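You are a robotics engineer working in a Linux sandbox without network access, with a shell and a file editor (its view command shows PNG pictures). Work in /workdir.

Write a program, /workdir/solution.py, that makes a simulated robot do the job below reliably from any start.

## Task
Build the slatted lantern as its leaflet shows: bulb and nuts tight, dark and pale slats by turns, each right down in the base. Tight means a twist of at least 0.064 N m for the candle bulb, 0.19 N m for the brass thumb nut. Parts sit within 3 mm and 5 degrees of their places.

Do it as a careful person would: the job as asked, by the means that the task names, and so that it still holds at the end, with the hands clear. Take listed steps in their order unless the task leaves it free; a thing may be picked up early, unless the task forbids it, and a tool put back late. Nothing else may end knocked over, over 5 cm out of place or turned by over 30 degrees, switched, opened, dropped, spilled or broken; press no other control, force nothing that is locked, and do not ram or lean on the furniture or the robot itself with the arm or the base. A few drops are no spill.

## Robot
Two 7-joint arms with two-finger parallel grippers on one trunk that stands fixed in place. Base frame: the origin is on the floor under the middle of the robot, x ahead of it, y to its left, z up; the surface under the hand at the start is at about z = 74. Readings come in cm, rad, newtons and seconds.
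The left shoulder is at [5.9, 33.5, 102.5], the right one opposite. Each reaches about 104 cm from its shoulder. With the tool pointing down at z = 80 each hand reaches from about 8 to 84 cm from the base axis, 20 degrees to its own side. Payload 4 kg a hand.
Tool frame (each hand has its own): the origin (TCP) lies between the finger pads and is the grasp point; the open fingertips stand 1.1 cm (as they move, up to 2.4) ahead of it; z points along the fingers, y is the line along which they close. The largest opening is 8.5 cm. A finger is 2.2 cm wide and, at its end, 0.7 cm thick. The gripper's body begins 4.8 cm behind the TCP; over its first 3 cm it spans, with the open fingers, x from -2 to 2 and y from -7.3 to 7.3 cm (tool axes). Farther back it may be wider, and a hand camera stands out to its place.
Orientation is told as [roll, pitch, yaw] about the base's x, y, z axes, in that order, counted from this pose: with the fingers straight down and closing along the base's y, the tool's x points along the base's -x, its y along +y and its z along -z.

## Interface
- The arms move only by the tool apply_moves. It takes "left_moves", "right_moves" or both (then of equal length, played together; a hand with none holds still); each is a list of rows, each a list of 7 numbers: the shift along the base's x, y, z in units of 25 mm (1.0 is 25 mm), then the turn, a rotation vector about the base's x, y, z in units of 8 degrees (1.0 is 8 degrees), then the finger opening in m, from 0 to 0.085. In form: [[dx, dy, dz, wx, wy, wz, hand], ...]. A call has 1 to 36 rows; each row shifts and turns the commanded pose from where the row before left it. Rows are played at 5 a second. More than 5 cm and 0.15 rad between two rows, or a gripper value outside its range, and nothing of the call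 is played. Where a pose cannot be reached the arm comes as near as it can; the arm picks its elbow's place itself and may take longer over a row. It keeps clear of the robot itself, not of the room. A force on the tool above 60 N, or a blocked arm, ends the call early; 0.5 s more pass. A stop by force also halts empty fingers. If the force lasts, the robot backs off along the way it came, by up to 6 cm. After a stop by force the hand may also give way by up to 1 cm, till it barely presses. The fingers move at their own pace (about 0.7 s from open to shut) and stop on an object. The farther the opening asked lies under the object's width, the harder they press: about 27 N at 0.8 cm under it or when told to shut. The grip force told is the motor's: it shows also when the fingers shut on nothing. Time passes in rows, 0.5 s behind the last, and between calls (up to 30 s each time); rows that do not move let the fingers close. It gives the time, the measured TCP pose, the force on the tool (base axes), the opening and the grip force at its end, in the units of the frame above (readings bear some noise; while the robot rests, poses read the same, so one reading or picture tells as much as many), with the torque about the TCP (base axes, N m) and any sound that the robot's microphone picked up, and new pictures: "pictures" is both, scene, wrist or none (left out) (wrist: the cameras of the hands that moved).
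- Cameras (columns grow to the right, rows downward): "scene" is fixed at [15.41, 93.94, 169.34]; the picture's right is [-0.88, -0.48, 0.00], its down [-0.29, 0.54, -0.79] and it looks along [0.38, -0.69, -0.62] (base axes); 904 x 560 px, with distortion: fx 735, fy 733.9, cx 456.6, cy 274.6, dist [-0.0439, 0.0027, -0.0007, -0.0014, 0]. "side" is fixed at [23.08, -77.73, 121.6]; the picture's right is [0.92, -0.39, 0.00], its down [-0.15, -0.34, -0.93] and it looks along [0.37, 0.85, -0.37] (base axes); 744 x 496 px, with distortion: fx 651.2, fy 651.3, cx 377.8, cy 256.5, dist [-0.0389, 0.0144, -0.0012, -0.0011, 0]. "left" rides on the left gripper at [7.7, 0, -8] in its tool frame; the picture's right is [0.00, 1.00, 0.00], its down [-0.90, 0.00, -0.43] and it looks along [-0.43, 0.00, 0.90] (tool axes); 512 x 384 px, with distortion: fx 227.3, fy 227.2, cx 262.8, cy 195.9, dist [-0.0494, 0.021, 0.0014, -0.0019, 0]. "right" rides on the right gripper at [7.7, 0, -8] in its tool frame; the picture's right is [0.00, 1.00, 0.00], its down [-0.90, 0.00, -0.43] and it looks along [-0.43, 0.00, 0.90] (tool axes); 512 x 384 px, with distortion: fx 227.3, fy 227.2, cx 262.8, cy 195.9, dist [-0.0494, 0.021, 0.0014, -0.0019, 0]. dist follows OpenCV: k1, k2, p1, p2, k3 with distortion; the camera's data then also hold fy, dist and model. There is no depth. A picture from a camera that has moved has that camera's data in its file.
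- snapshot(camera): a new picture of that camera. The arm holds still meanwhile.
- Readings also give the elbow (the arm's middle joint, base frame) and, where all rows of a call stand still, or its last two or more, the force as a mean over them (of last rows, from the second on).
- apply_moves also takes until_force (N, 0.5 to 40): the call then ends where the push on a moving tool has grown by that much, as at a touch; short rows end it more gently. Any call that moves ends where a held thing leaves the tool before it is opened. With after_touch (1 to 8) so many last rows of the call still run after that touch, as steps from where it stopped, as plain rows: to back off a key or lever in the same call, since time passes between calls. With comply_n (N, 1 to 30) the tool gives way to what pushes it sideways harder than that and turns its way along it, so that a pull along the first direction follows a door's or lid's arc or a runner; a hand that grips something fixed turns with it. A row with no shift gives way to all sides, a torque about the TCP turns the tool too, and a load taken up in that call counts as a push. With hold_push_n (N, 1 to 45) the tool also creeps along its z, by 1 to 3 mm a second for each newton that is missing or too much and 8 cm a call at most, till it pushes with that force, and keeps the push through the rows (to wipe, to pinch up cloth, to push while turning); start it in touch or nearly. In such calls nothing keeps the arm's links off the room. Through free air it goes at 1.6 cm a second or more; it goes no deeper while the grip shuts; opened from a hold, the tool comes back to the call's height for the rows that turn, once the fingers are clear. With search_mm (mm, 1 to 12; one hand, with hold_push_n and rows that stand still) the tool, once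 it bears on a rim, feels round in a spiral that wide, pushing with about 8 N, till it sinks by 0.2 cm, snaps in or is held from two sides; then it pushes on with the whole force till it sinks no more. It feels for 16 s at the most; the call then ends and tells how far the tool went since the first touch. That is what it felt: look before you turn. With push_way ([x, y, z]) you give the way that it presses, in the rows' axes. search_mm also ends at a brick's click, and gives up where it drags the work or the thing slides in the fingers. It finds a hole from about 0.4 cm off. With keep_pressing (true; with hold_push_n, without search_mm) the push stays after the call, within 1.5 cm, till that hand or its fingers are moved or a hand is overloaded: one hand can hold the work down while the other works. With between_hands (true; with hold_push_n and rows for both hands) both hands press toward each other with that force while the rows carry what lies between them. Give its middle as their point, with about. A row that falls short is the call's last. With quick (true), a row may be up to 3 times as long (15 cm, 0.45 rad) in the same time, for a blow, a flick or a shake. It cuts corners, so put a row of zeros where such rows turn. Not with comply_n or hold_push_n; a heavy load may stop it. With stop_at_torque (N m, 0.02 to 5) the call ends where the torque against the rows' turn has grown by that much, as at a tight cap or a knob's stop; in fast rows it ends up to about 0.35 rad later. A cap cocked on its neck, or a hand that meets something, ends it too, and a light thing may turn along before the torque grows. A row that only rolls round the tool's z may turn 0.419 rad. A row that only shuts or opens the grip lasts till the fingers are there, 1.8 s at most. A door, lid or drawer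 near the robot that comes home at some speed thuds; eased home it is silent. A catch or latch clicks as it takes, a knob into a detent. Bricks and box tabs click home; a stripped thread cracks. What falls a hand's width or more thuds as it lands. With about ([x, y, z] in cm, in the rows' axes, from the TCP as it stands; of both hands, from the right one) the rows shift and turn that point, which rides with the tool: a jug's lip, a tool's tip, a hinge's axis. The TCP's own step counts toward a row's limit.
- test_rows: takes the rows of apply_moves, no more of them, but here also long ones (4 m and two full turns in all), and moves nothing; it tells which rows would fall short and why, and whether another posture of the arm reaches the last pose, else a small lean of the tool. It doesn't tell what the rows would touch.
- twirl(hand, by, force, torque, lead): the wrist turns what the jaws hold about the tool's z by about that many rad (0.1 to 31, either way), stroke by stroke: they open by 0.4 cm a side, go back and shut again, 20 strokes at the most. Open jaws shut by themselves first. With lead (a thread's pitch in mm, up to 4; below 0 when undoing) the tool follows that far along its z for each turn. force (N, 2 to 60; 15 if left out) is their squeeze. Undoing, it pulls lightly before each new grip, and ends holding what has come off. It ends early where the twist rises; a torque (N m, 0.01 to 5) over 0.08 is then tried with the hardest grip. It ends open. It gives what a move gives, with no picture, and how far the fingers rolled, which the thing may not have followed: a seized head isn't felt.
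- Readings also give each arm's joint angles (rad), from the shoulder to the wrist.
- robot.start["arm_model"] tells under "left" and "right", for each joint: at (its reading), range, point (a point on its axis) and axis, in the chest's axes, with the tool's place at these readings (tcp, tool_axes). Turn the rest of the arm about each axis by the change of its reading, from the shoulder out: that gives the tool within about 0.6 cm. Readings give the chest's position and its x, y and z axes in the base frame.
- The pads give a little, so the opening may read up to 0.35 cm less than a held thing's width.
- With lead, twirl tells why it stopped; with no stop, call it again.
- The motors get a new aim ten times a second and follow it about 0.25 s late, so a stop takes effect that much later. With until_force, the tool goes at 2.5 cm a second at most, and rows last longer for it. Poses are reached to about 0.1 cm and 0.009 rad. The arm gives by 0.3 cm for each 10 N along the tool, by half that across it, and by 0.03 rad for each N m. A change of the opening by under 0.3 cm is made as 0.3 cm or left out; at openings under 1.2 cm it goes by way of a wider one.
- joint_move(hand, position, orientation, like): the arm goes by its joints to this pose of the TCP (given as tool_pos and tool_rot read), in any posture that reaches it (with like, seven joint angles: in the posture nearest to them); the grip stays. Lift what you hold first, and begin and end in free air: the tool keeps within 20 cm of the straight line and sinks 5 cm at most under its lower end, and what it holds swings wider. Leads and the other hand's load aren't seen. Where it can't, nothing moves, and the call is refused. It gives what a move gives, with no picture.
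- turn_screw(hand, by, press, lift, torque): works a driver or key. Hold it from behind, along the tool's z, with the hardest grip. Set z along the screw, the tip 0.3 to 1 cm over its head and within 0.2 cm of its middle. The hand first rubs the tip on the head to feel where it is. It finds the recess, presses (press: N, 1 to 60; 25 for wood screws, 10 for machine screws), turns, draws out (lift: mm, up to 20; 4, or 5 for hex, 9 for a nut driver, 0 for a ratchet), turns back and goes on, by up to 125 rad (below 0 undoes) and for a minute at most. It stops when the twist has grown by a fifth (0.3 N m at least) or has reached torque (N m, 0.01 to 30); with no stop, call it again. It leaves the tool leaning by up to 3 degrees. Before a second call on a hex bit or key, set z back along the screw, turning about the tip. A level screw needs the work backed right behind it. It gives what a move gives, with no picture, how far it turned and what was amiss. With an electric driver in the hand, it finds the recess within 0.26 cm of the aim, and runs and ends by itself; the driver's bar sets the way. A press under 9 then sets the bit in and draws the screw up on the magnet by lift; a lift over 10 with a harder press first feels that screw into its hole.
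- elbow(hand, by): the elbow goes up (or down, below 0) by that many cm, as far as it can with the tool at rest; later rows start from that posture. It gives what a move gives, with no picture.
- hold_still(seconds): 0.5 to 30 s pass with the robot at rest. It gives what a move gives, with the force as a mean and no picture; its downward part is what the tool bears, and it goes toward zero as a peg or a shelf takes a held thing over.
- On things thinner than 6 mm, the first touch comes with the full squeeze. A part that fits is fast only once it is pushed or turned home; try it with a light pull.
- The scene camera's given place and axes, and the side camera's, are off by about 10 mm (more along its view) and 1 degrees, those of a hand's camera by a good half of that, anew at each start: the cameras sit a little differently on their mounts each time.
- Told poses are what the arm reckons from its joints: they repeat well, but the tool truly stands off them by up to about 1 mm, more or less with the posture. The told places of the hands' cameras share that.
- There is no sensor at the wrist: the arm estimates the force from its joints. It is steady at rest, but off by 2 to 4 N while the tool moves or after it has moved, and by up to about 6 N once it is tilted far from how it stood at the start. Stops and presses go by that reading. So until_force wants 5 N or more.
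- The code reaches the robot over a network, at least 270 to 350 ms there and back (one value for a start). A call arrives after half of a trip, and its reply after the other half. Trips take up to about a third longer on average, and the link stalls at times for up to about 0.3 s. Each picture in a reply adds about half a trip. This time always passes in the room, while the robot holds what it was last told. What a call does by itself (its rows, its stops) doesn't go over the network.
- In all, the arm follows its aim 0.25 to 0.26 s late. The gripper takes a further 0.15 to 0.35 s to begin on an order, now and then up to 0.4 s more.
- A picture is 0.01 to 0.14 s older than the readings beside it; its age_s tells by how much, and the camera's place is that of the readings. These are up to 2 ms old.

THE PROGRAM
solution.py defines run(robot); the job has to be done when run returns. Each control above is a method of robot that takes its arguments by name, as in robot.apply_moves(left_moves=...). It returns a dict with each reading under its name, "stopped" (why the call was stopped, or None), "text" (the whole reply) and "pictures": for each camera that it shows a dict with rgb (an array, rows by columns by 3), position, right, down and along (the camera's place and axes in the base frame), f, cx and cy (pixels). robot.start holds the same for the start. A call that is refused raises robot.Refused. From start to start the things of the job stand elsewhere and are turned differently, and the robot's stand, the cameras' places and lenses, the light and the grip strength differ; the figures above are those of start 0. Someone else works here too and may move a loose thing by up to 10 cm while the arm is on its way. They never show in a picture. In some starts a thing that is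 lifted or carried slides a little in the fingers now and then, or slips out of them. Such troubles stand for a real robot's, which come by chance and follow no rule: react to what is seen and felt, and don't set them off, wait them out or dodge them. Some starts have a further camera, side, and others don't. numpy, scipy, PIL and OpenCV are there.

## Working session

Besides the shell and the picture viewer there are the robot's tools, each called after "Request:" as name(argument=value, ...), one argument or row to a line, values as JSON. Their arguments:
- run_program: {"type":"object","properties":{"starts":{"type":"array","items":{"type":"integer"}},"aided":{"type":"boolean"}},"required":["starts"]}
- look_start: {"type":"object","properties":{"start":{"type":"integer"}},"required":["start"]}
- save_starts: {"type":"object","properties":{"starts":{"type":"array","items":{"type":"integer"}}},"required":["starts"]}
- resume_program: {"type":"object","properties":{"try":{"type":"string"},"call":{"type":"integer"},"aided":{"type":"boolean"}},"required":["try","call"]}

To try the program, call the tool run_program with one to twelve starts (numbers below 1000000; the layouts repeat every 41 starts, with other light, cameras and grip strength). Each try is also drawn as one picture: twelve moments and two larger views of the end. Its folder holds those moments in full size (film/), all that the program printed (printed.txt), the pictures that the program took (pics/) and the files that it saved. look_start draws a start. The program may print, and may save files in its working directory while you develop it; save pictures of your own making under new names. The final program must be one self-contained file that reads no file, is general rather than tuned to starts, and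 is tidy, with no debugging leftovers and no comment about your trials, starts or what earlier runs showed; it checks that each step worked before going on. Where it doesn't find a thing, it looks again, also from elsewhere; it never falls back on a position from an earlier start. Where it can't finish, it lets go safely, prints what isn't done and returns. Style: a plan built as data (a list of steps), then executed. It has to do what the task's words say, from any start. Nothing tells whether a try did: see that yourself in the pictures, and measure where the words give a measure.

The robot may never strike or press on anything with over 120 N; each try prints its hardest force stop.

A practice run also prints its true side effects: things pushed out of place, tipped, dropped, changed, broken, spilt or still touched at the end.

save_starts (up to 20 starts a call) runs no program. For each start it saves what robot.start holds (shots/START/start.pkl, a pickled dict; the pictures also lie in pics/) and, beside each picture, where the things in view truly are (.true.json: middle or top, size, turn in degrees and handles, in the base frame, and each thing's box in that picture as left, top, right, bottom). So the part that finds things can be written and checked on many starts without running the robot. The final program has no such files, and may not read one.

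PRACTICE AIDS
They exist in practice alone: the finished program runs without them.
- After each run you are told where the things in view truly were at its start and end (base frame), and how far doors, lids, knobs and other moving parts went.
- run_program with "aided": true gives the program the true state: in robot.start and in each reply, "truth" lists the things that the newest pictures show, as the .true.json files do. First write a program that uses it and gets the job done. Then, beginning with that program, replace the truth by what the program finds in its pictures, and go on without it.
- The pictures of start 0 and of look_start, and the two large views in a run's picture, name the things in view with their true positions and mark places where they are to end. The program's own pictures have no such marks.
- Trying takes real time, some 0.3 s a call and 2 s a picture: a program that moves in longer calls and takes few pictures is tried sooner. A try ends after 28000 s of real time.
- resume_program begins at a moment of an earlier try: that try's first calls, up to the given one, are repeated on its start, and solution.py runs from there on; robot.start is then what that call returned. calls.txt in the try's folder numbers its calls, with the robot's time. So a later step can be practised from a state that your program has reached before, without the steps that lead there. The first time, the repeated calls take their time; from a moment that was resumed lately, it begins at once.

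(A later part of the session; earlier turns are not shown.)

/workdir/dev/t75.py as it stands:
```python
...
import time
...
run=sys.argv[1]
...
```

```bash
cd /workdir/dev; cat src/h_steps.py
```

```text
# ----------------------------------------------------------------------------------------------
# Taking, placing and tightening
# ----------------------------------------------------------------------------------------------

SQUEEZE = 0.9                               # how far under a part's width the fingers are sent
NUT_TWIST, BULB_TWIST = 0.23, 0.1           # N m; a margin above what counts as tight
NUT_PITCH, NUT_SQUEEZE = 0.08, 26.0         # with this squeeze the pads slip on a nut before its thread is harmed
THREAD_TRIAL, THREAD_PULL = 20 * DEG, 6.0   # turned so far, a nut on its thread hangs back with so many N
# Where a part that catches is tried, in turn.
ASIDES = 0.12 * np.array([0 * X, 0 * X, Y, -Y, X, -X, 2 * X, -2 * X, 2 * Y, -2 * Y])
RIMS = dict.fromkeys(SLATS, (1.5, 15.5))    # at these heights above its seat a slat enters a slot
BULB_TRAVEL, NUT_TRAVEL = 0.9, 0.46         # from the thread's start to tight


@dataclass
class Seat:
    """Where a kind of part is to rest."""
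    kind: Kind
    place: np.ndarray                       # in the lantern's frame
    gate: float                             # the height above it at which the part is lined up
    home: float = 0.9                       # the height above it from which the part settles by itself
    search: float = 0.0                     # how widely a part that has caught may feel for its way, in mm
    lean: float = 5 * DEG                   # how far askew it may be pushed on or let go
    guide: Kind = None                      # what it goes into, where that has some play

    def goal(self, bench):
        place = bench.lantern @ self.place
        guide = min(bench.all(self.guide), key=lambda part: length(part.middle() - place[:3, 3]), default=None)
        if guide is None:
            return place
        mouth = np.array([*place[:2, 3], guide.middle()[2]])
        shift = (carry(guide.place @ inverse(guide.seat), mouth) - mouth) * (1, 1, 0)
        if guide.kind is FRAME:
            return turned(place, np.cross(Z, shift) / FRAME_TOP, carry(place, 1.5 * Z))
        return shifted(place, shift)

    def occupant(self, bench):
        foot = self.goal(bench)[:3, 3]
        return next((part for part in bench.all(self.kind)
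                     if length(part.place[:3, 3] - foot) < 1.2 and tilt(part.place) < 15 * DEG), None)


def come_down(arm, path, level):
    """Follows a column from the hand's height down to a level."""
    arm.go([p for p in path[::-1] if level - 0.01 < p[2, 3] < arm.tool[2, 3] + 0.5])


def reach_in(arm, tool, name):
    """The last few centimetres of an open hand's way, ready to stop at a touch."""
    if arm.nudge(tool, 1.0, until_force=12):
        raise Trouble(f"the {arm.side} hand met something at the {name}")
    if np.abs(arm.tool[:3, 3] - tool[:3, 3]).max() > 0.1:
        arm.nudge(tool)


def close_in(cell, arm, held, tool, opening):
    """Brings the open hand down round a loose part, and keeps an eye on the part on the way."""
    part, rise = held.part, rise_needed(tool, cell.bench.ceiling())
    near = tool[2, 3] + rise_needed(tool, carry(part.place, part.kind.skin())[:, 2].max() + 0.8)
    arm.grip = opening
    cell.travel(arm, column(arm, tool, 2.0, rise))
    for _ in range(2 if arm.tool[2, 3] > near + 6 else 1):
        cell.sight_resting(arm, part)
        tool = twin(part.kind, part.place, tool @ held.offset) @ inverse(held.offset)
        come_down(arm, column(arm, tool, 2.0, rise), near)
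    reach_in(arm, tool, part.kind.name)


def take_hold(arm, held):
    """Shuts the fingers on a part."""
    part = held.part
    arm.set_grip(held.width - SQUEEZE)
    if not arm.grips_something(held.width):
        raise Trouble(f"the {arm.side} hand did not get hold of the {part.kind.name}")
    offset = inverse(arm.tool) @ twin(part.kind, part.place, arm.tool @ held.offset)
    arm.held = replace(held, offset=pose((offset[0, 3], held.offset[1, 3], offset[2, 3]), held.offset[:3, :3]))


def let_go(arm):
    if arm.held or arm.squeeze > 3:
        arm.set_grip(arm.opening + RELEASE_PLAY)
    arm.held = None


def is_on_thread(cell, arm):
    """Whether the hand holds a nut that takes a rod's thread: turned on a little, it withstands a light pull."""
    foot = arm.load()[:3, 3]
    off_rod = np.linalg.norm(CORNERS - carry(inverse(cell.bench.lantern), foot)[:2], axis=1).min()
    if arm.held.part.kind is not NUT or off_rod > 0.8:
        return False
    start = arm.aim = arm.tool.copy()
    arm.follow([turned(start, -THREAD_TRIAL * Z, foot)])
    for _ in range(12):
        arm.follow([shifted(arm.aim, 0.3 * Z)])
        if arm.force[2] < -THREAD_PULL:
            arm.follow([shifted(arm.aim, -0.6 * Z)])
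            return True
        if arm.tool[2, 3] > start[2, 3] + 0.5:
            break
    arm.follow([turned(arm.aim, THREAD_TRIAL * Z, foot)])
    return False


def pick(cell, transfer):
    arm, part = transfer.arm, transfer.held.part
    close_in(cell, arm, transfer.held, transfer.pick, transfer.opening)
    take_hold(arm, transfer.held)
    if is_on_thread(cell, arm):
        let_go(arm)
        part.seat = part.place
        raise Trouble("the nut is on its thread already")
    cell.lift(arm, draw_out(cell.bench, part))


def hand_over(cell, choice, interim):
    """Passes the held part to the other hand, which takes it with one of some grips; tells whether there was a way."""
    giver = cell.carrier()
    taker, part = cell.other(giver), giver.held.part
    for _ in range(3):
        meeting = best_handover(giver, taker, cell.bench, choice)
        if meeting is None:
            return False
        given, taken, held = meeting
        cell.travel(giver, [given])
        if cell.sight_held(giver, both=False) < 0.7:
            break
    taker.grip, leaving = held.width + RELEASE_PLAY, taker
    cell.move(taker, taken @ pose(-APPROACH * Z))
    try:
        for distance in 4.0, 2.5:
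            cell.sight_held(giver)
            taken = twin(part.kind, part.place, taken @ held.offset) @ inverse(held.offset)
            taker.go([taken @ pose(-distance * Z)])
        reach_in(taker, taken, part.kind.name)
        take_hold(taker, replace(held, interim=interim))
        leaving = giver
    finally:
        let_go(leaving)
        leaving.go([leaving.tool @ pose(-APPROACH * Z)])
    cell.park(giver)
    return True


def regrip(cell, seat):
    """Gets the held part a step nearer to a grip with which it can go into its seat."""
    part, taker = cell.carrier().held.part, cell.other(cell.carrier())
    final = placing_grips(taker, cell.bench, part, seat.goal(cell.bench), seat.gate)
    if part.kind is NUT or not (hand_over(cell, final, False)
                                or hand_over(cell, grips(part.kind, (90, -90, 180)), True)):
        put_away(cell)
        raise Trouble(f"the {part.kind.name} could not be put in its place as it was held")


def steer(arm, goal):
    """Brings the held part's foot over a pose, and its axes onto it, by the arm's readings."""
    kind = arm.held.part.kind
    least = max(0.35 * DEG, 0.06 / np.ptp(kind.skin(), axis=0).max())
    for count in range(5):
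        place = arm.load()
        swing = turn_vector(twin(kind, goal, place)[:3, :3] @ place[:3, :3].T)
        swing *= (np.abs(swing) > least) & (count < 2)
        if not swing.any() and (np.abs(goal[:3, 3] - place[:3, 3]) < (0.06, 0.06, 0.2)).all():
            return
        why = arm.nudge(pose(goal[:3, 3], turn(swing) @ place[:3, :3]) @ inverse(arm.held.offset))
        if why:
            raise Trouble(f"the {arm.side} arm stopped: {why}")


def lower(arm, goal, force):
    """Lowers the held part toward a pose till it bears, gently at first and wherever it may catch."""
    way, rims = goal[:3, 2] if tilt(goal) < 3 * DEG else Z, RIMS.get(arm.held.part.kind, ())
    height, steps = arm.load()[2, 3] - goal[2, 3], [0.0]
    while steps[-1] < height + 0.3:
        pace = 0.1 if any(-0.6 < height - steps[-1] - rim < 0.6 for rim in rims) else 0.25 if steps[-1] < 1.2 else 0.55
        steps.append(min(steps[-1] + pace, height + 0.3))
    arm.follow([shifted(arm.aim, -step * way) for step in steps], until_force=force)
    if not arm.grips_something(arm.held.width):
        raise Trouble(f"the {arm.held.part.kind.name} slipped out of the {arm.side} hand")


def above(goal, height):
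    return shifted(goal, height * (goal[:3, 2] if tilt(goal) < 3 * DEG else Z))


def bring_over(cell, seat):
    """Carries the held part to the gate above its seat, and tells in which hand."""
    bench = cell.bench
    for _ in range(7):
        arm = cell.carrier()
        held, goal, tool = arm.held, seat.goal(bench), None
        if not held.interim:
            _, tool = best_column(arm, bench, held, goal, seat.gate, held.width + RELEASE_PLAY, leeway=0.13)
        if tool is None:
            regrip(cell, seat)
            continue
        held.offset = inverse(tool) @ twin(seat.kind, tool @ held.offset, goal)
        path = column(arm, tool, seat.gate, rise_needed(tool, bench.ceiling(), held))
        cell.travel(arm, path)
        if cell.sight_held(arm, both=False) < 0.6:
            low = [p for p in path if p[2, 3] - tool[2, 3] < seat.gate + 0.01]
            cell.watch(arm, low, held)
            come_down(arm, path, low[-1][2, 3])
            return arm
    raise Trouble(f"the {seat.kind.name} does not sit still in the hand")


def line_up(cell, arm, seat, aside):
    """Steers the held part by sight to the gate above its seat, or a little aside from that."""
    for _ in range(3):
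        cell.sight_held(arm)
        goal = above(seat.goal(cell.bench), seat.gate) @ pose(aside)
        miss = length(goal[:2, 3] - arm.load()[:2, 3])
        if angle_between(arm.load()[:3, 2], goal[:3, 2]) > 9 * DEG:
            raise Trouble(f"the {seat.kind.name} has turned in the fingers")
        steer(arm, goal)
        if miss < 0.3:
            break


def sink(cell, arm, seat, bound):
    """Lowers the lined-up part and tells whether it got home. Where it catches under a height, it feels for its way."""
    for force in 8, 11, 11, 11:
        lower(arm, seat.goal(cell.bench), force)
        cell.sight_held(arm)
        goal = seat.goal(cell.bench)
        *miss, short = (arm.load() - goal)[:3, 3]
        if length((*miss, 2 * min(short, 0))) > 0.8 or angle_between(arm.load()[:3, 2], goal[:3, 2]) > seat.lean:
            break
        if short < seat.home:
            return True
        if not seat.search or short > bound:
            break
        arm.follow([], rest=2, hold_push_n=10, search_mm=seat.search, push_way=[0, 0, -1])
        arm.aim, bound = arm.tool.copy(), short - 0.4
    return False


def insert(cell, arm, seat):
    """Lines the held part up and lowers it till it is home; where it catches, it is lifted and tried again."""
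    for trial, aside in enumerate(ASIDES):
        line_up(cell, arm, seat, aside)
        if sink(cell, arm, seat, math.inf if trial else seat.gate - 0.8) or is_on_thread(cell, arm):
            return
        height = (arm.load() - seat.goal(cell.bench))[2, 3]
        arm.go(line(arm.tool, shifted(arm.tool, max(seat.gate - height, 0.3) * Z)))
    raise Trouble(f"the {seat.kind.name} does not go into its place")


def withdraw(cell, arm):
    let_go(arm)
    cell.lift(arm)


def settled(part, goal):
    """Tells whether a part rests at a pose, and if so takes it as fitted there."""
    goal = twin(part.kind, goal, part.place)
    miss = length(part.middle() - carry(goal, part.kind.height / 2 * Z))
    near = miss < 0.28 and gap_between(goal, part.place)[1] < 4.5 * DEG
    part.seat = goal if near else None
    return near


def confirm(cell, part, goal, felt=False):
    """Looks whether a part rests at a pose. Of one that was felt tight on its thread only the height is in doubt."""
    part.place, part.seat = twin(part.kind, goal, part.place), None
    body = cell.sight(part, cell.arms, (0.15, 0.15, 0.3, 0.02, 0.02, 0.02), None, grid(0, 0, 2.0, 0.1))
    if felt:
        part.place = shifted(goal, body.is_there() * (part.place - goal)[2, 3] * Z)
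    if not ((felt or body.is_there()) and settled(part, goal)):
        raise Trouble(f"the {part.kind.name} is not seen in its place")


def free_spots(bench, part):
    """The roomiest spots on the mat on each side of the base, and those along its near edge."""
    spots = grid(9, 26, 0, 1.0) + (*bench.lantern[:2, 3], bench.floor + 1) - 4 * X
    room = openness(bench, spots, part) - 0.1 * spots[:, 0]
    zones = [(side * (spots[:, 1] - bench.lantern[1, 3]) > 0) & (spots[:, 0] < spots[:, 0].min() + depth)
             for side, depth in product((-1, 1), (math.inf, 0.5))]
    best = {np.argmax(np.where(zone, room, -np.inf)) for zone in zones}
    return [spots[k] * (1, 1, 0) for k in sorted(best, key=lambda k: -room[k])]


def stopovers(bench, part, makeshifts=()):
    """Seats at which a part may be set down to be taken anew: the upright ones first, and last some makeshift poses."""
    kind, spots = part.kind, free_spots(bench, part)
    if kind is BULB:
        places = [(holder.place @ pose(0.3 * Z), HOLDER) for holder in bench.all(HOLDER)]
    elif kind in SLATS:
        places = [(rack.place @ slot, RACK) for rack in bench.all(RACK) for slot in RACK_SLOTS]
    else:
        places = []
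    for place in [next(resting_poses(kind, bench.floor, [lean])) for lean in kind.rests] + list(makeshifts):
        yaws = (0,) if abs(place[2, 2]) > 0.999 else range(0, 360, 45)
        places += [(pose(spot, turn(yaw * DEG * Z)) @ place, None) for spot, yaw in product(spots, yaws)]
    others = [other for other in bench.parts if other is not part]
    return [Seat(kind, inverse(bench.lantern) @ place, 4.0 if guide else 1.5, lean=25 * DEG, guide=guide)
            for place, guide in places if not collides(Part(kind, place), others)]


def set_down(cell, seat):
    arm = bring_over(cell, seat)
    insert(cell, arm, seat)
    withdraw(cell, arm)


def put_away(cell, _=None):
    """Sets down what a hand holds; failing all else, just as it sits in the fingers."""
    arm, bench = cell.carrier(), cell.bench
    if arm:
        held, upright_tool = arm.held, pose(axes=DOWN)
        held.interim = False
        as_held = shifted(upright_tool, (bench.floor + 0.6 - lowest(upright_tool, held)) * Z) @ held.offset
        for stop in stopovers(bench, held.part, [as_held]):
            if best_column(arm, bench, held, stop.goal(bench), stop.gate, held.width + RELEASE_PLAY)[1] is not None:
                return set_down(cell, stop)
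        raise Trouble(f"there is no place to set the {held.part.kind.name} down")


def fetch(cell, seat):
    """Takes up a loose part for a seat; one that has gone astray comes first."""
    bench, goal = cell.bench, seat.goal(cell.bench)
    for _ in range(6):
        parts = bench.loose(seat.kind)
        if not parts:
            raise Trouble(f"no {seat.kind.name} is in sight")
        astray = [part for part in parts
                  if bench.surrounds(part) or tilt(part.place) > 10 * DEG and part.kind is not NUT]
        for group in [[part] for part in astray] + [parts] * (len(parts) > len(astray)):
            transfer = best_transfer(cell.arms, bench, group, goal, seat.gate, grips(seat.kind))
            if transfer is None and seat.kind is not NUT:
                handicaps = {arm: 0 if placing_grips(cell.other(arm), bench, group[0], goal, seat.gate) else 1
                             for arm in cell.arms}
                transfer = best_pick(handicaps, bench, group[0])
            if transfer:
                return pick(cell, transfer)
        if not (seat.kind is NUT and restage(cell, parts[0])):
            shove(cell, parts[0])
    raise Trouble(f"no {seat.kind.name} can be taken to its place")


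def restage(cell, part):
    """Sets a part down upright, or else as it can best be righted from; tells whether there was a way."""
    bench, choice, stops = cell.bench, makeshift_grips(part.kind), stopovers(cell.bench, part)
    costs = np.array([[cost + best_column(arm, bench, Hold(part, inverse(grip), width), stop.goal(bench), stop.gate,
                                          width + RELEASE_PLAY)[0]
                       for arm, (cost, grip, width) in product(cell.arms, choice)] for stop in stops])
    onward = np.array([0.0 if tilt(stop.place) < 10 * DEG else math.inf for stop in stops])
    for _ in range(3):
        onward = np.minimum(onward, (costs + (costs + onward[:, None]).min(0)).min(1) + 10)
    for stop in [stops[k] for k in np.argsort(onward + costs.min(1)) if onward[k] < math.inf]:
        transfer = best_transfer(cell.arms, bench, [part], stop.goal(bench), stop.gate, choice)
        if transfer:
            pick(cell, transfer)
            set_down(cell, stop)
            return True
    return False


def shove(cell, part):
    """Pushes a part that no grip gets at into the open, and looks where it came to lie."""
    poke = best_shove(cell.arms, cell.bench, part)
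    if poke is None:
        raise Trouble(f"the {part.kind.name} cannot be taken as it lies")
    arm, arm.grip, path = poke
    way_down = column(arm, path[0], 1.0, rise_needed(path[0], cell.bench.ceiling()))
    cell.travel(arm, path[::6] + way_down)
    come_down(arm, way_down, cell.bench.floor + 7)
    reach_in(arm, path[0], part.kind.name)
    arm.follow(path[1:], until_force=9)
    arm.go([shifted(arm.tool, -0.5 * unit((path[-1] - path[0])[:3, 3]))])
    cell.lift(arm, 1.0)
    cell.survey()


def mount(cell, seat):
    """Puts a part into its seat. The bulb stays in the hand, to be screwed in."""
    if not cell.carrier():
        part = seat.occupant(cell.bench)
        if part and (part.seat is not None or settled(part, seat.goal(cell.bench))):
            return
        fetch(cell, seat)
    arm = bring_over(cell, seat)
    part = arm.held.part
    insert(cell, arm, seat)
    if seat.kind is not BULB:
        withdraw(cell, arm)
        confirm(cell, part, seat.goal(cell.bench))


def screw_bulb(cell, seat):
    """Twirls the bulb down till it bears the twist a second time without turning on."""
    bench, hold = cell.bench, BULB.holds[0]
    if not bench.all(BULB):
        raise Trouble("the bulb is not in sight")
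    arm, bulb = cell.carrier(), bench.all(BULB)[0]
    held = Hold(bulb, inverse(grip_pose(BULB, hold, 0)), hold[2])
    if (arm is None or angle_between(arm.tool[:3, 2], -Z) > 3 * DEG
            or length(arm.tool[:2, 3] - bench.lantern[:2, 3]) > 0.25):
        if arm:
            withdraw(cell, arm)
        options = [(*best_column(arm, bench, held, seat.goal(bench), 2.0, hold[2] + 1.8), arm) for arm in cell.arms]
        _, tool, arm = min(options, key=lambda option: option[0])
        if tool is None:
            raise Trouble("the bulb is out of reach")
        close_in(cell, arm, held, tool, hold[2] + 1.8)
    arm.held, firm = None, False
    for _ in range(5):
        arm.read(cell.robot.twirl(hand=arm.side, by=24, force=15, torque=BULB_TWIST, lead=2.8))
        firm = "torque asked for" in arm.reply["text"] and arm.reply["fingers rolled"] < 1.0
        if firm:
            break
    arm.aim, arm.grip = arm.tool.copy(), arm.opening
    withdraw(cell, arm)
    confirm(cell, bulb, above(seat.goal(bench), -BULB_TRAVEL), firm)
    if not firm:
        raise Trouble("the bulb does not get tight")
    print(f"The bulb bears {BULB_TWIST:.2f} N m.")


def screw_nut(cell, seat):
    """Runs a nut down stroke by stroke till the pads ride over its corners, and then measures its twist."""
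    bench, width = cell.bench, NUT.holds[0][2]
    nut, goal = seat.occupant(bench), above(seat.goal(bench), -NUT_TRAVEL)
    if nut is None:
        mount(cell, seat)
        nut = seat.occupant(bench)
    seen, nut.place = nut.place, above(goal, 0.2)
    arm, stroke = best_stroke(cell.arms, bench, nut)
    nut.place = seen
    if arm is None:
        raise Trouble("the nut is out of reach")
    arm.grip = width + RELEASE_PLAY
    path = column(arm, stroke[0], 2.0, rise_needed(stroke[0], bench.ceiling()))
    cell.travel(arm, path + stroke[::2] + path[-1:])
    come_down(arm, path, stroke[0][2, 3] + 2.0)
    reach_in(arm, stroke[0], NUT.name)
    stroke = [shifted(p, arm.aim[:3, 3] - stroke[0][:3, 3] - NUT_PITCH * k / 24 * Z) for k, p in enumerate(stroke)]
    span, bite = (len(stroke) - 1) / 24, SQUEEZE
    free_turns = (seen[2, 3] - goal[2, 3] - 0.15) / NUT_PITCH

    def turn_back():
        at = np.argmin([gap_between(p, arm.tool)[1] for p in stroke])
        arm.grip = width + RELEASE_PLAY
        arm.follow([arm.aim] + stroke[at::-1], quick=True)

    for turns in np.arange(span, 13, span):
        arm.grip, widths = width - bite, []
        for leg in [stroke] if turns < free_turns else [stroke[:-2], stroke[-2:-1], stroke[-1:]]:
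            why = arm.follow(leg, quick=True)
            widths.append(arm.opening)
            if why:
                break
        if not arm.grips_something(width):
            raise Trouble("the nut is not between the fingers")
        bite = np.clip(bite * math.sqrt(NUT_SQUEEZE / max(arm.squeeze, 1)), 0.5, 1.3)
        turn_back()
        if why or np.ptp(widths) > 0.06:
            twist = twist_borne(arm, nut, stroke, width - bite)
            if twist > NUT_TWIST:
                withdraw(cell, arm)
                confirm(cell, nut, goal, felt=True)
                print(f"The nut bears {twist:.2f} N m.")
                return
            turn_back()
    raise Trouble("the nut does not get tight")


def twist_borne(arm, nut, stroke, grip):
    """Turns a nut on in small steps and lets go after each; the drop in the felt twist is what the nut bore."""
    def twist():
        return (arm.torque + np.cross((arm.tool[:3, 3] - nut.middle()) / 100, arm.force))[2]

    for tool in [p for a, b in zip(stroke[:3], stroke[1:]) for p in line(a, b, 1, 8 * DEG)]:
        arm.grip = grip
        arm.follow([arm.aim, tool])
        borne = twist()
        arm.set_grip(NUT.holds[0][2] + RELEASE_PLAY)
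        borne -= twist()
        if borne > NUT_TWIST:
            break
    return borne
```

```bash
cd /workdir/dev; cat src/e_view.py
```

```text
# ----------------------------------------------------------------------------------------------
# Pictures, and fitting the known shapes to their edges
# ----------------------------------------------------------------------------------------------

POOR_MERIT, FAIR_MERIT, GOOD_MERIT = 0.25, 0.36, 0.55
FIXED = (1e-3,) * 3 + (1e-5,) * 3
TONE_MIX = np.array([[0.33, 0.34, 0.33], [0.9, -0.9, 0], [0.45, 0.45, -0.9]], np.float32)
SHADE_MIX = np.array([[0.33, 0.34, 0.33], [1, 0, -1], [-0.5, 1, -0.5]], np.float32)


def remembered(method):
    """Keeps a method's results for as long as its object lives."""
    def recall(self, *key):
        if (method, key) not in self.known:
            self.known[method, key] = method(self, *key)
        return self.known[method, key]
    return recall


class View:
    """A picture, the pose of its camera, and the solids that stood in front of it."""

    def __init__(self, picture, lens_error=np.eye(4), screens=()):
        self.rgb, self.screens = np.ascontiguousarray(picture["rgb"]), list(screens)
        self.focal = np.array([picture["f"], picture.get("fy", picture["f"])], float)
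        self.centre = np.array([picture["cx"], picture["cy"]], float)
        self.distortion = np.array(picture.get("dist", np.zeros(5)), float)
        axes = np.column_stack([picture["right"], picture["down"], picture["along"]])
        self.told = pose(picture["position"], Rotation.from_matrix(axes).as_matrix())
        self.place = self.told @ lens_error
        self.size = np.array(self.rgb.shape[1::-1])
        self.tones = cv2.GaussianBlur(self.rgb.astype(np.float32) @ TONE_MIX.T, (0, 0), 0.6)
        across, down = (cv2.Sobel(self.tones, -1, *order) / 8 for order in ((1, 0), (0, 1)))
        energy = (across ** 2 + down ** 2).sum(2)
        self.grain = 1.0 + math.sqrt(np.percentile(energy, 40))
        lean = np.dstack([(across ** 2 - down ** 2).sum(2), 2 * (across * down).sum(2)])
        self.edges = cv2.GaussianBlur(lean / (energy + (2.5 * self.grain) ** 2)[..., None], (0, 0), 0.7)
        self.white, self.known = np.full(3, 150.0), {}

    @property
    def eye(self):
        return self.place[:3, 3]

    def project(self, points):
        local = (points - self.eye) @ self.place[:3, :3]
        depth = np.maximum(local[..., 2], 1e-3)
        x, y = np.clip(local[..., 0] / depth, -2, 2), np.clip(local[..., 1] / depth, -2, 2)
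        k1, k2, p1, p2, k3 = self.distortion
        r2 = x * x + y * y
        scale = 1 + r2 * (k1 + r2 * (k2 + r2 * k3)) * (r2 < 3) + 2 * (p1 * y + p2 * x)
        return np.stack([x * scale + p2 * r2, y * scale + p1 * r2], -1) * self.focal + self.centre

    def rays(self, pixels):
        flat = cv2.undistortPoints(((pixels - self.centre) / self.focal).reshape(-1, 1, 2), np.eye(3), self.distortion)
        return unit(np.column_stack([flat[:, 0], np.ones(len(flat))]) @ self.place[:3, :3].T)

    def sees(self, points, solids=(), screened=True):
        pixels = self.project(points)
        seen = ((pixels > 4) & (pixels < self.size - 5)).all(1)
        if not seen.any():
            return seen
        ways = unit(points - self.eye)
        middle = unit(ways[seen].mean(0))
        spread = math.acos(min((ways[seen] @ middle).min(), 1))
        for solid in [*self.screens, *solids] if screened else solids:
            to_solid = solid.place[:3, 3] - self.eye
            far, size = length(to_solid), length(solid.half)
            if far < size or math.acos(np.clip(to_solid @ middle / far, -1, 1)) < spread + math.asin(size / far):
                seen &= ~solid.blocks(self.eye, points)
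        return seen

    @cached_property
    def clear(self):
        """1 where the picture is not taken up by the robot itself, else 0."""
        columns, rows = np.meshgrid(*(np.arange(2, n, 4.0) - 0.5 for n in self.size))
        points = self.eye + 100 * self.rays(np.dstack([columns, rows]))
        hidden = np.any([solid.blocks(self.eye, points, -0.15) for solid in self.screens] + [points[:, 0] * 0], 0)
        return cv2.resize(1 - hidden.reshape(rows.shape).astype(np.float32), tuple(self.size))

    @cached_property
    def shades(self):
        """Each pixel's colour against the mat's."""
        return np.log((cv2.GaussianBlur(self.rgb.astype(np.float32), (0, 0), 0.8) + 8) / (self.white + 8)) @ SHADE_MIX.T

    @remembered
    def likeness(self, colour):
        """How well each pixel agrees with a colour, beside whether it counts."""
        low, high = np.transpose(colour)
        outside = np.maximum(np.maximum(low - self.shades, self.shades - high), 0) / (0.12, 0.035, 0.008)
        return np.dstack([np.exp(-(outside ** 2).sum(2)) * self.clear, self.clear]).astype(np.float32)


def sample(image, pixels):
    """An image's values at some pixels."""
    flat = pixels.reshape(-1, 2).astype(np.float32)
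    table = np.resize(flat, (len(flat) // 1000 + 1, 1000, 2))
    values = cv2.remap(image, table, None, cv2.INTER_LINEAR, borderMode=cv2.BORDER_CONSTANT)
    return values.reshape(-1, *image.shape[2:])[:len(flat)].reshape(*pixels.shape[:-1], *image.shape[2:])


class Trace:
    """The edges of a thing that a view ought to show, as points in the thing's frame."""

    def __init__(self, kind, place, view, solids, pixels_apart=3.0):
        self.view = view
        eye = carry(inverse(place), view.eye)
        spacing = pixels_apart * length(eye - kind.height / 2 * Z) / view.focal[0]
        pieces = []
        for piece in [*kind.solids, *kind.holes]:
            points, along, inward, contour = piece.outline(eye, spacing)
            hole = piece.half[2] == 0
            keep = contour if hole else np.ones(len(points), bool)
            for other in kind.solids:
                if other is not piece:
                    keep = keep & ~other.blocks(eye, points) & (hole | (other.distance(points) > 0.01))
            foreshortened = np.linalg.norm(np.cross(along, unit(points - eye)), axis=1)
            darker = contour & (kind.colour in (BLACK, DARK) or hole and kind is not COLLAR)
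            pieces.append(np.column_stack([kind.tapered(points), along, inward,
                                           np.where(contour, 1, 0.3) * foreshortened, darker])[keep])
        pieces = np.vstack(pieces)
        self.whole = pieces[:, 9].sum()
        pieces = pieces[view.sees(carry(place, pieces[:, :3]), solids, kind is not FINGERS)]
        self.points, self.along, self.inward = pieces[:, :3], pieces[:, 3:6], pieces[:, 6:9]
        self.weight, self.darker = pieces[:, 9], pieces[:, 10] > 0

    def laid(self, place):
        """The edge points in the room and in the picture, and the edges' outward normals in the picture."""
        points = carry(place, self.points)
        probes = 0.01 * np.stack([0 * points, self.along, self.inward]) @ place[:3, :3].T
        pixels, ahead, inside = self.view.project(points + probes)
        normals = unit(ahead - pixels)[:, ::-1] * (1, -1)
        return points, pixels, normals * np.where(((inside - pixels) * normals).sum(1) > 0, -1, 1)[:, None]

    def match(self, pixels, normals, reach):
        """How far the nearest fitting edge lies along each normal, and how sure that is."""
        steps = np.arange(-reach - 1, reach + 1.01, 0.5)
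        beside = normals[:, None, None, ::-1] * (1, -1) * np.array([-1.2, 0, 1.2])[:, None]
        probes = pixels[:, None, None] + steps[:, None, None] * normals[:, None, None] + beside
        tones = sample(self.view.tones, probes).mean(2)
        slope = tones[:, 2:] - tones[:, :-2]
        strength = np.linalg.norm(slope, axis=2) * np.where(self.darker[:, None] & (slope[..., 0] < 0), 0.25, 1)
        before, here, after = strength[:, :-2], strength[:, 1:-1], strength[:, 2:]
        appeal = np.sqrt(here) * ((here >= before) & (here > after)) * np.exp(-0.7 * (steps[2:-2] / reach) ** 2)
        pick = np.arange(len(pixels)), appeal.argmax(1)
        before, here, after = before[pick], here[pick], after[pick]
        between = np.clip((after - before) / np.maximum(2 * here - before - after, 1e-6), -1, 1)
        offset = steps[2:-2][pick[1]] + 0.25 * between
        return offset, (appeal[pick] > 0) * here ** 4 / (here ** 4 + (2 * self.view.grain) ** 4)


def traces(kind, place, views, solids, pixels_apart=3.0):
    middle = carry(place, [kind.height / 2 * Z])
    near = [view for view in views if (np.abs(view.project(middle) - view.size / 2) < view.size * 0.9).all()]
    return [t for t in (Trace(kind, place, view, solids, pixels_apart) for view in near) if len(t.points) >= 4]


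def scan(kind, place, shifts, views, solids):
    """How well the pictures' edges agree with a thing at each of some shifts from a pose."""
    total, weight = np.zeros(len(shifts)), 6.0
    for trace in traces(kind, place, views, solids, 5.0):
        some = slice(None, None, len(trace.points) // 50 + 1)
        points, _, normals = (values[some] for values in trace.laid(place))
        wanted = np.column_stack([normals[:, 0] ** 2 - normals[:, 1] ** 2, 2 * normals[:, 0] * normals[:, 1]])
        found = sample(trace.view.edges, trace.view.project(points + shifts[:, None]))
        total += np.maximum((found * wanted).sum(2), -0.2) @ trace.weight[some]
        weight += trace.weight[some].sum()
    return total / weight


@dataclass(eq=False)
class Body:
    """A thing to be fitted. The slack is how far it may shift and turn in the pivot's frame."""
    kind: Kind
    place: np.ndarray
    views: list
    solids: list                            # what may hide it
    slack: tuple = FIXED
    pivot: np.ndarray = None
    agreement: float = 0.0                  # the share of the expected edges that is there
    seen: float = 0.0                       # how many whole outlines the pictures ought to show

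    def merit(self):
        share = colour_share(self.kind, self.place, self.views, self.solids)
        return self.agreement * min(1, self.seen + 0.4) * min(1, 0.2 + 2 * share)

    def is_there(self):
        return self.agreement > 0.55 or self.merit() > POOR_MERIT


def fit(bodies, rigs=(), reaches=(3, 2, 1.5, 1.5)):
    """Moves things, and the cameras of each rig alike, till the things' edges lie on the pictures'.

    A rig is a pair of views and their slack. Each thing may look a little larger or smaller than its model."""
    found = [(n, trace) for n, body in enumerate(bodies)
             for trace in traces(body.kind, body.place, body.views, body.solids)]
    pivots = [pose(carry(b.place, b.kind.height / 2 * Z)) if b.pivot is None else b.pivot for b in bodies]
    slacks = [(*b.slack, 0.06 / np.ptp(b.kind.skin(), axis=0).max()) for b in bodies]
    slacks += [(*slack, 1) for _, slack in rigs]
    prior = np.diag(1 / np.square(np.ravel(slacks)))
    change, moves = np.zeros(len(prior)), [np.eye(4)] * (len(bodies) + len(rigs))
    first = {thing: thing.place for thing in [*bodies, *(view for views, _ in rigs for view in views)]}

    def levers(frame, points, pull):
        pull = pull @ frame[:3, :3]
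        return np.hstack([pull, np.cross(carry(inverse(frame), points), pull)])

    for reach in reaches if found else ():
        terms = []
        for n, trace in found:
            points, pixels, normals = trace.laid(bodies[n].place)
            offset, sure = trace.match(pixels, normals, reach)
            pull = ((trace.view.project(points + 0.01 * np.eye(3)[:, None]) - pixels) * normals).sum(2).T / 0.01
            slope = np.zeros((len(points), len(moves), 7))
            slope[:, n, :6] = levers(shifted(pivots[n], pivots[n][:3, :3] @ moves[n][:3, 3]), points, pull)
            slope[:, n, 6] = ((points - carry(bodies[n].place, bodies[n].kind.height / 2 * Z)) * pull).sum(1)
            for m, (views, _) in enumerate(rigs, len(bodies)):
                slope[:, m, :6] = -levers(trace.view.place, points, pull) * (trace.view in views)
            terms.append((slope.reshape(len(points), -1), offset, sure * trace.weight, np.full(len(points), n)))
        slopes, offsets, weights, owners = (np.concatenate(values) for values in zip(*terms))
        step = np.zeros(len(change))
        for scale in np.array([1, 0.6, 0.4, 0.35]) * reach:
            trust = weights / (1 + ((offsets - slopes @ step) / scale) ** 2) ** 2
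            step = np.linalg.solve(slopes.T @ (slopes * trust[:, None]) + prior,
                                   slopes.T @ (trust * offsets) - prior @ change)
        change = change + step
        change[6::7] = 0
        moves = [pose(c[:3], turn(c[3:6])) for c in change.reshape(-1, 7)]
        hits = weights * np.exp(-((offsets - slopes @ step) / 0.9) ** 2)
        for n, body in enumerate(bodies):
            body.place = pivots[n] @ moves[n] @ inverse(pivots[n]) @ first[body]
            body.agreement = hits[owners == n].sum() / (sum(t.weight.sum() for m, t in found if m == n) + 3)
            body.seen = sum(t.weight.sum() / t.whole for m, t in found if m == n)
        for (views, _), move in zip(rigs, moves[len(bodies):]):
            for view in views:
                view.place = first[view] @ move


def refit(body, shifts, swings=((0, 0, 0),)):
    """Fits a thing that has most likely stayed, but may have moved by some shift and swing in its pivot's frame."""
    pivot, rough = pose(carry(body.place, body.kind.height / 2 * Z)) if body.pivot is None else body.pivot, []
    shifts = shifts @ pivot[:3, :3].T
    doubt = np.linalg.norm(shifts * (0.06, 0.06, 0.015), axis=1)
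    for swing in swings:
        place = turned(body.place, pivot[:3, :3] @ swing, pivot[:3, 3])
        scores = scan(body.kind, place, shifts, body.views, body.solids) - doubt
        rough.append((scores.max(), shifted(place, shifts[scores.argmax()])))
    rival = replace(body, place=max(rough, key=lambda item: item[0])[1])
    for each in body, rival:
        fit([each], reaches=(5, 3, 2, 1.5))
    return rival if rival.merit() > 1.05 * body.merit() + 0.02 else body


def grid(x, y, z, step):
    """Shifts up to a bound along each axis."""
    return np.array(list(product(*(np.arange(-bound, bound + step / 2, step) for bound in (x, y, z)))))


def colour_share(kind, place, views, solids):
    """The share of a thing's visible body that has its colour."""
    points = carry(place, kind.tinted())
    votes = sum(view.sees(points + 0.6 * unit(view.eye - points), solids)
                @ sample(view.likeness(kind.colour), view.project(points)) for view in views)
    return votes[0] / (votes[1] + 0.5)


def calibrate(views):
    """The error of a hand camera's mount that makes the features of its pictures meet in the room."""
    sift, features, pairs = cv2.SIFT_create(1500, contrastThreshold=0.02), [], []
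    for view in views:
        grey = cv2.cvtColor(view.rgb, cv2.COLOR_RGB2GRAY)
        keys, looks = sift.detectAndCompute(cv2.resize(grey, None, fx=1.5, fy=1.5, interpolation=cv2.INTER_CUBIC), None)
        pixels = (np.array([key.pt for key in keys]).reshape(-1, 2) + 0.25) / 1.5 - 0.5
        features.append((view.rays(pixels) @ view.place[:3, :3], looks))

    def misses(error, pairs):
        mount, result = pose(error[:3], turn(error[3:])), []
        for a, b, ways_a, ways_b in pairs:
            a, b = a.told @ mount, b.told @ mount
            plane = unit(np.cross(b[:3, 3] - a[:3, 3], ways_a @ a[:3, :3].T))
            result.append((plane * (ways_b @ b[:3, :3].T)).sum(1) * views[0].focal[0])
        return np.concatenate(result)

    for (a, (ways_a, looks_a)), (b, (ways_b, looks_b)) in combinations(zip(views, features), 2):
        matches = np.array([(m.queryIdx, m.trainIdx) for m, second in cv2.BFMatcher().knnMatch(looks_a, looks_b, k=2)
                            if m.distance < 0.75 * second.distance]).reshape(-1, 2)
        if len(matches) >= 8 and length(a.eye - b.eye) > 3:
            ways_a, ways_b = ways_a[matches[:, 0]], ways_b[matches[:, 1]]
            moved = np.linalg.norm(ways_a - ways_b, axis=1) > 0.02
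            good = moved & (np.abs(misses(np.zeros(6), [(a, b, ways_a, ways_b)])) < 12)
            pairs.append((a, b, ways_a[good], ways_b[good]))
    if sum(len(pair[2]) for pair in pairs) < 60:
        raise Trouble("the pictures have too little in common to calibrate a hand camera")
    error, usual = np.zeros(6), np.array([0.6, 0.6, 0.6, 0.012, 0.012, 0.012])
    for scale in (2, 0.6, 0.3):
        error = least_squares(lambda e: np.append(misses(e, pairs), 0.15 * e / usual), error,
                              loss="cauchy", f_scale=scale, x_scale=usual).x
    return pose(error[:3], turn(error[3:]))
```

```bash
cd /workdir/dev; grep -n "likeness\|shades\|\.clear" src/*.py; cat src/f_find.py | sed -n 1,140p; cat rs.py; cat t75.py; cat t74.py
```

```text
src/e_view.py:83:    def shades(self):
src/e_view.py:88:    def likeness(self, colour):
src/e_view.py:91:        outside = np.maximum(np.maximum(low - self.shades, self.shades - high), 0) / (0.12, 0.035, 0.008)
src/e_view.py:92:        return np.dstack([np.exp(-(outside ** 2).sum(2)) * self.clear, self.clear]).astype(np.float32)
src/e_view.py:264:                @ sample(view.likeness(kind.colour), view.project(points)) for view in views)
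src/f_find.py:30:        votes = sum(sample(view.likeness(colour), view.project(points)) for view in self.views)
src/f_find.py:88:    warmth = [sample(view.shades, view.project(points))[:, 1] for view in views if view.sees(points, solids).all()]
src/f_find.py:171:        self.view, known = view, np.zeros(view.clear.shape, np.uint8)
src/f_find.py:175:        unknown = (1 - cv2.dilate(known, cv2.getStructuringElement(cv2.MORPH_ELLIPSE, (5, 5)))) * view.clear


# ----------------------------------------------------------------------------------------------
# Finding things: the pictures vote for a colour over the table, and the edges decide
# ----------------------------------------------------------------------------------------------

WORK_AREA = ((43.0, 90.0), (-60.0, 60.0))
SMALL_SLACK = (0.3, 0.3, 0.1, 0.02, 0.02, 0.03)


def mat_colour(views, floor):
    """The mat is the bluest thing on the table."""
    points = np.array(list(product(*(np.arange(*span) for span in WORK_AREA), [floor])))
    colours = np.vstack([sample(view.rgb, view.project(points))[view.sees(points)] for view in views]) + 1.0
    colours = colours[colours.sum(1) > np.percentile(colours.sum(1), 20)]
    warmth = colours[:, 0] / colours[:, 2]
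    return np.median(colours[warmth < np.percentile(warmth, 30)], 0)


class Votes:
    """The share of some views that show a colour, on level grids over an area."""

    def __init__(self, views, area=WORK_AREA, cell=0.4):
        self.views, self.cell, self.known = views, cell, {}
        self.grid = np.stack(np.meshgrid(*(np.arange(*span, cell) for span in area), indexing="ij"), -1)

    @remembered
    def layer(self, colour, level):
        points = np.dstack([self.grid, np.full(self.grid.shape[:2], level * self.cell)])
        votes = sum(sample(view.likeness(colour), view.project(points)) for view in self.views)
        return votes[..., 0] / (votes[..., 1] + 0.3)

    @remembered
    def contrast(self, colour, level, size):
        """A layer without the bands of the table's edges."""
        layer = self.layer(colour, level)
        return layer - 0.9 * np.maximum(*(ndimage.gaussian_filter1d(layer, size / self.cell, axis) for axis in (0, 1)))

    def score(self, kind, place):
        """The vote for a thing that is moved from a pose near the origin to each point of the grid."""
        core = carry(place, kind.tinted())
        size = 2 + 2 * round(np.linalg.norm(core[:, :2], axis=1).max())
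        steps = np.unique(np.round(core / self.cell).astype(int), axis=0)
        pad, (rows, columns) = np.abs(steps[:, :2]).max(), self.grid.shape[:2]
        layers = {k: np.pad(self.contrast(kind.colour, k, size), pad, "edge") for k in set(steps[:, 2])}
        return sum(layers[k][pad + i:pad + i + rows, pad + j:pad + j + columns] for i, j, k in steps) / len(steps)


def resting_poses(kind, floor, tilts):
    """The poses in which a thing may rest on the floor with its middle over the origin."""
    for lean in tilts:
        axes = turn(lean * DEG * X)
        middle = axes @ kind.core().mean(0)
        skin = kind.skin() @ axes.T - middle
        period = 2 * math.pi / (kind.spins if lean % 180 == 0 else 1)
        arc = period * np.linalg.norm(skin[:, :2], axis=1).max()
        count = 1 if period < 0.5 else math.ceil(arc / (0.8 if lean % 90 == 0 else 1.2))
        for yaw in np.arange(count) * period / count:
            yield pose((0, 0, floor - skin[:, 2].min()), turn(yaw * Z)) @ pose(-middle, axes)


def collides(part, others):
    """Whether a thing would share much of its room with one of some others."""
    def inside(a, b):
        if a.kind in SLATS and b.kind is RACK or length(a.middle() - b.middle()) > 18:
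            return 0.0
        points = carry(a.place, a.kind.core())
        return (np.min([solid.distance(points) for solid in b.solids()], 0) < 0).mean()
    return any(max(inside(part, other), inside(other, part)) > 0.2 for other in others)


def is_borne(part, bench):
    """Whether a thing neither floats nor is sunk into the mat or the table, nor a slanting slat into a rack."""
    if not bench.surroundings:
        return True
    skin = carry(part.place, part.kind.skin())
    in_rack = -clearance(skin, 0, [solid for rack in bench.all(RACK) for solid in rack.solids()])
    return (clearance(skin, 0, [bench.mat, bench.surroundings[0]]) > -0.3
            and clearance(skin, 0, bench.solids(part)) < 0.35
            and (in_rack - 0.4) * tilt(part.place) < 0.25)


def is_end_for_end(part, views, solids):
    """Whether a lying thing with a white foot looks whiter at its other end."""
    if not part.kind.white_foot or abs(part.place[2, 2]) > 0.5:
        return False
    points = carry(part.place, np.outer((0.8, 1.9), part.kind.white_foot * Z))
    warmth = [sample(view.shades, view.project(points))[:, 1] for view in views if view.sees(points, solids).all()]
    return len(warmth) > 0 and np.median(np.diff(warmth)) < -0.03


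def is_plausible(part, views, bench):
    """Whether a thing can be where it was fitted. The frame's stand and the table's far edge look like pale slats."""
    mistaken = part.kind is PALE_SLAT and (any(solid.distance(part.middle()) < 1.5 for solid in bench.stands)
                                           or part.middle()[0] > bench.area[0][1] - 1.5)
    return (is_borne(part, bench) and not mistaken and not collides(part, bench.parts + bench.fixtures)
            and not is_end_for_end(part, views, bench.things()))


def judge(kind, place, views, solids, slack=(0.5, 0.5, 0.5, 0.08, 0.08, 0.08), reaches=(3, 2, 1.5, 1.5)):
    """The part that grows out of fitting a kind of thing from a pose."""
    body = Body(kind, place, views, solids, slack)
    fit([body], reaches=reaches)
    return Part(kind, body.place, merit=body.merit())


def settle(kind, guesses, shifts, views, solids):
    """The fits that grow out of the most promising of some rough poses."""
    rough = []
    for place in guesses:
        scores = scan(kind, place, shifts, views, solids)
        rough.append((scores.max(), shifted(place, shifts[scores.argmax()])))
    rough.sort(key=lambda item: -item[0])
    return [judge(kind, place, views, solids) for score, place in rough[:5] if score > 0.7 * rough[0][0]]


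def search(kind, tilts, votes, bench, height=0.0):
    """The best fits at the spots that look like a kind of thing at a height above the mat, the likeliest first."""
    solids, others = bench.things(), bench.parts + bench.fixtures
    places = list(resting_poses(kind, bench.floor + height, tilts))
    levels = -MAT_THICKNESS, kind.raised / 2
    scores = np.array([np.maximum(*(votes.score(kind, shifted(place, z * Z)) for z in levels)) for place in places])
    best = scores.max(0)

    def best_fit(guesses, spot, reach):
        on_mat = bench.mat is not None and bench.mat.distance(np.array([*spot[:2], bench.floor])) < 0.01
        heights = np.arange(-0.3 if on_mat else -MAT_THICKNESS - 0.2, kind.raised + 0.1, 0.3)
        shifts = np.array(list(product(*[np.arange(-reach, reach + 0.1, 0.25)] * 2, heights)))
        guesses = [place for place in guesses if not collides(Part(kind, place), others)]
        fits = settle(kind, guesses, shifts, votes.views, solids)
        if kind.white_foot:
            about = kind.core().mean(0)
            fits = [judge(kind, turned(part.place, math.pi * Z, carry(part.place, about)), votes.views, solids)
                    if is_end_for_end(part, votes.views, solids) else part for part in fits]
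        return max((part for part in fits if is_plausible(part, votes.views, bench)),
                   key=lambda part: part.merit, default=None)

    peaks = np.argwhere((best == ndimage.maximum_filter(best, 7)) & (best > 0.05))
    for i, j in sorted(peaks, key=lambda peak: -best[tuple(peak)])[:40]:
        near = np.s_[max(i - 2, 0):i + 3, max(j - 2, 0):j + 3]
# replay of a sight call: python rs.py RUN CALL
exec(open('/workdir/dev/off.py').read())
_d=open('/workdir/dev/dbg.py').read()
exec(_d[_d.index("def pdesc"):_d.index("def extra")]); exec(_d[_d.index("KINDS_ ="):_d.index("class Pk")]); exec(_d[_d.index("def load_cell"):_d.index("def wrapf")])
class Replay:
    def __init__(s,run,pic):
        s.files=sorted(glob.glob(f'/workdir/runs/{run}/pics/*.png'),key=lambda f:int(os.path.basename(f).split('_')[0])); s.files=[f for f in s.files if not os.path.basename(f).startswith('000')]; s.pic=pic; s.shown=[]
    def snapshot(s,camera):
        f=s.files[s.pic]; s.pic+=1; assert camera in f,(f,camera); s.shown.append(f)
        d=json.load(open(f.replace('.png','.json'))); d['rgb']=np.array(Image.open(f).convert('RGB')); return {'pictures':{camera:d}}
def load_sight(run,n):
    r=Replay(run,0); d=load_sight_raw(run,n,r); r.pic=d['pic']; return d
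def load_sight_raw(run,n,r):
    class U(pickle.Unpickler):
        def persistent_load(s,p): return KINDS_[p[1]] if p[0]=='kind' else r
    raw=U(open(f'/workdir/runs/{run}/sight_{n:03d}.pkl','rb')).load(); seen={}
    def mk(o):
        if isinstance(o,dict) and '__cls' in o:
            if id(o) not in seen:
                c=globals()[o['__cls']]; x=seen[id(o)]=c.__new__(c); x.__dict__.update({k:mk(v) for k,v in o.items() if k!='__cls'})
            return seen[id(o)]
        return type(o)(mk(v) for v in o) if type(o) in (list,tuple) else o
    out={k:mk(v) for k,v in raw.items()}; b=out['cell'].bench
    if b is not None and 'stands' not in b.__dict__: b.stands, b.surroundings = b.surroundings[2:], b.surroundings[:2]
    return out
def replay(run,n):
    d=load_sight(run,n); c=d['cell']; arms=[a for a in c.arms if a.side in d['arms']]; was=d['part'].place
    body=c.sight(d['part'],arms,*d['args'],**d['kw']); return c,d['part'],body,was
def sights(run): return sorted(int(f[-7:-4]) for f in glob.glob(f'/workdir/runs/{run}/sight_*.pkl'))
def prev(run,n): return max(k for k in sights(run) if k<n)
if __name__=='__main__':
    ims=[]
    for a in sys.argv[1:]:
        run,n=a.split(':'); c,part,body,was=replay(run,prev(run,int(n)))
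        print(a,part.kind.name,pdesc(part.place),'merit %.2f agr %.2f seen %.2f'%(body.merit(),body.agreement,body.seen),c.robot.shown)
        for v in body.views:
            W=int(os.environ.get('W',512)); c0=v.project(carry(part.place,(0,0,float(os.environ.get('H',part.kind.height/2))))) if W<512 else v.size/2
            lo=np.round(c0-(W/2,W*3/8)).astype(int); S=int(os.environ.get('S',512)); z=S/W
            im=Image.fromarray(v.rgb).crop((*lo,lo[0]+W,lo[1]+W*3//4)).resize((S,S*3//4),Image.BICUBIC); dr=ImageDraw.Draw(im); t=Trace(part.kind,part.place,v,body.solids)
            if len(t.points):
                for p in (t.laid(part.place)[1]+.5-lo)*z: dr.rectangle([p[0]-.5,p[1]-.5,p[0]+.5,p[1]+.5],fill=(255,0,0))
            dr.text((3,3),a,fill=(255,255,0)); ims.append(im)
    sheet(ims,'rs.png',int(os.environ.get('C',2)))
# peak memory of the first survey
import resource,sys
import time
exec(open('/workdir/dev/off.py').read()); mem('import')
run=sys.argv[1]
F=sorted(glob.glob(f'/workdir/runs/{run}/pics/*.png'),key=lambda f:int(os.path.basename(f).split('_')[0])); F=[f for f in F if not os.path.basename(f).startswith('000')][:14]
rigs=[[loadview(f) for f in F if s in f] for s in ('left','right')]; mem('views')
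for rig in rigs:
    e=calibrate(rig); mem('calib')
    for v in rig: v.place=v.told@e
    w=mat_colour(rig,75)
    for v in rig: v.white=w
b=map_bench(rigs); mem('map')
take_stock(b,rigs[0]+rigs[1]); mem('stock')
for p in b.parts: print(p.kind.name,p.middle(),round(p.merit,2),end=' | ')
import re,glob,numpy as np,collections
R=collections.defaultdict(list)
for f in sorted(glob.glob('/workdir/runs/02[389]*/log.txt')+glob.glob('/workdir/runs/03[1-9]*/log.txt')):
    step=None; prev=''; L=open(f).read().split('\n')
    for l in L:
        m=re.match(r'STEP (\d+) .*?: (.*)',l)
        if m: step=m.group(2); first=True
        if ' watch ' in l: watch=re.search(r'\[.*lean \d+',l).group(0)
        if ' lower ' in prev and ' sight ' in l and step and 'slat' in step and first:
            first=False
            mv=np.array(re.search(r'moved \[([^]]*)\]',l).group(1).split(),float)
            R[step].append((f.split('/')[3],float(re.search(r'merit (\S+)',l).group(1)),float(re.search(r'agr (\S+)',l).group(1)),float(re.search(r'seen (\S+)',l).group(1)),mv,watch,'TOUCH' in prev, float(re.search(r'short (\S+)',prev).group(1))))
        prev=l
for s,v in R.items():
    print(s,len(v),'merit',np.percentile([x[1] for x in v],[0,10,50]).round(2),'seen',np.percentile([x[3] for x in v],[0,10,50]).round(2))
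    for x in v:
        if x[1]<0.42 or np.abs(x[4]).max()>0.4: print('    ',*x)
```

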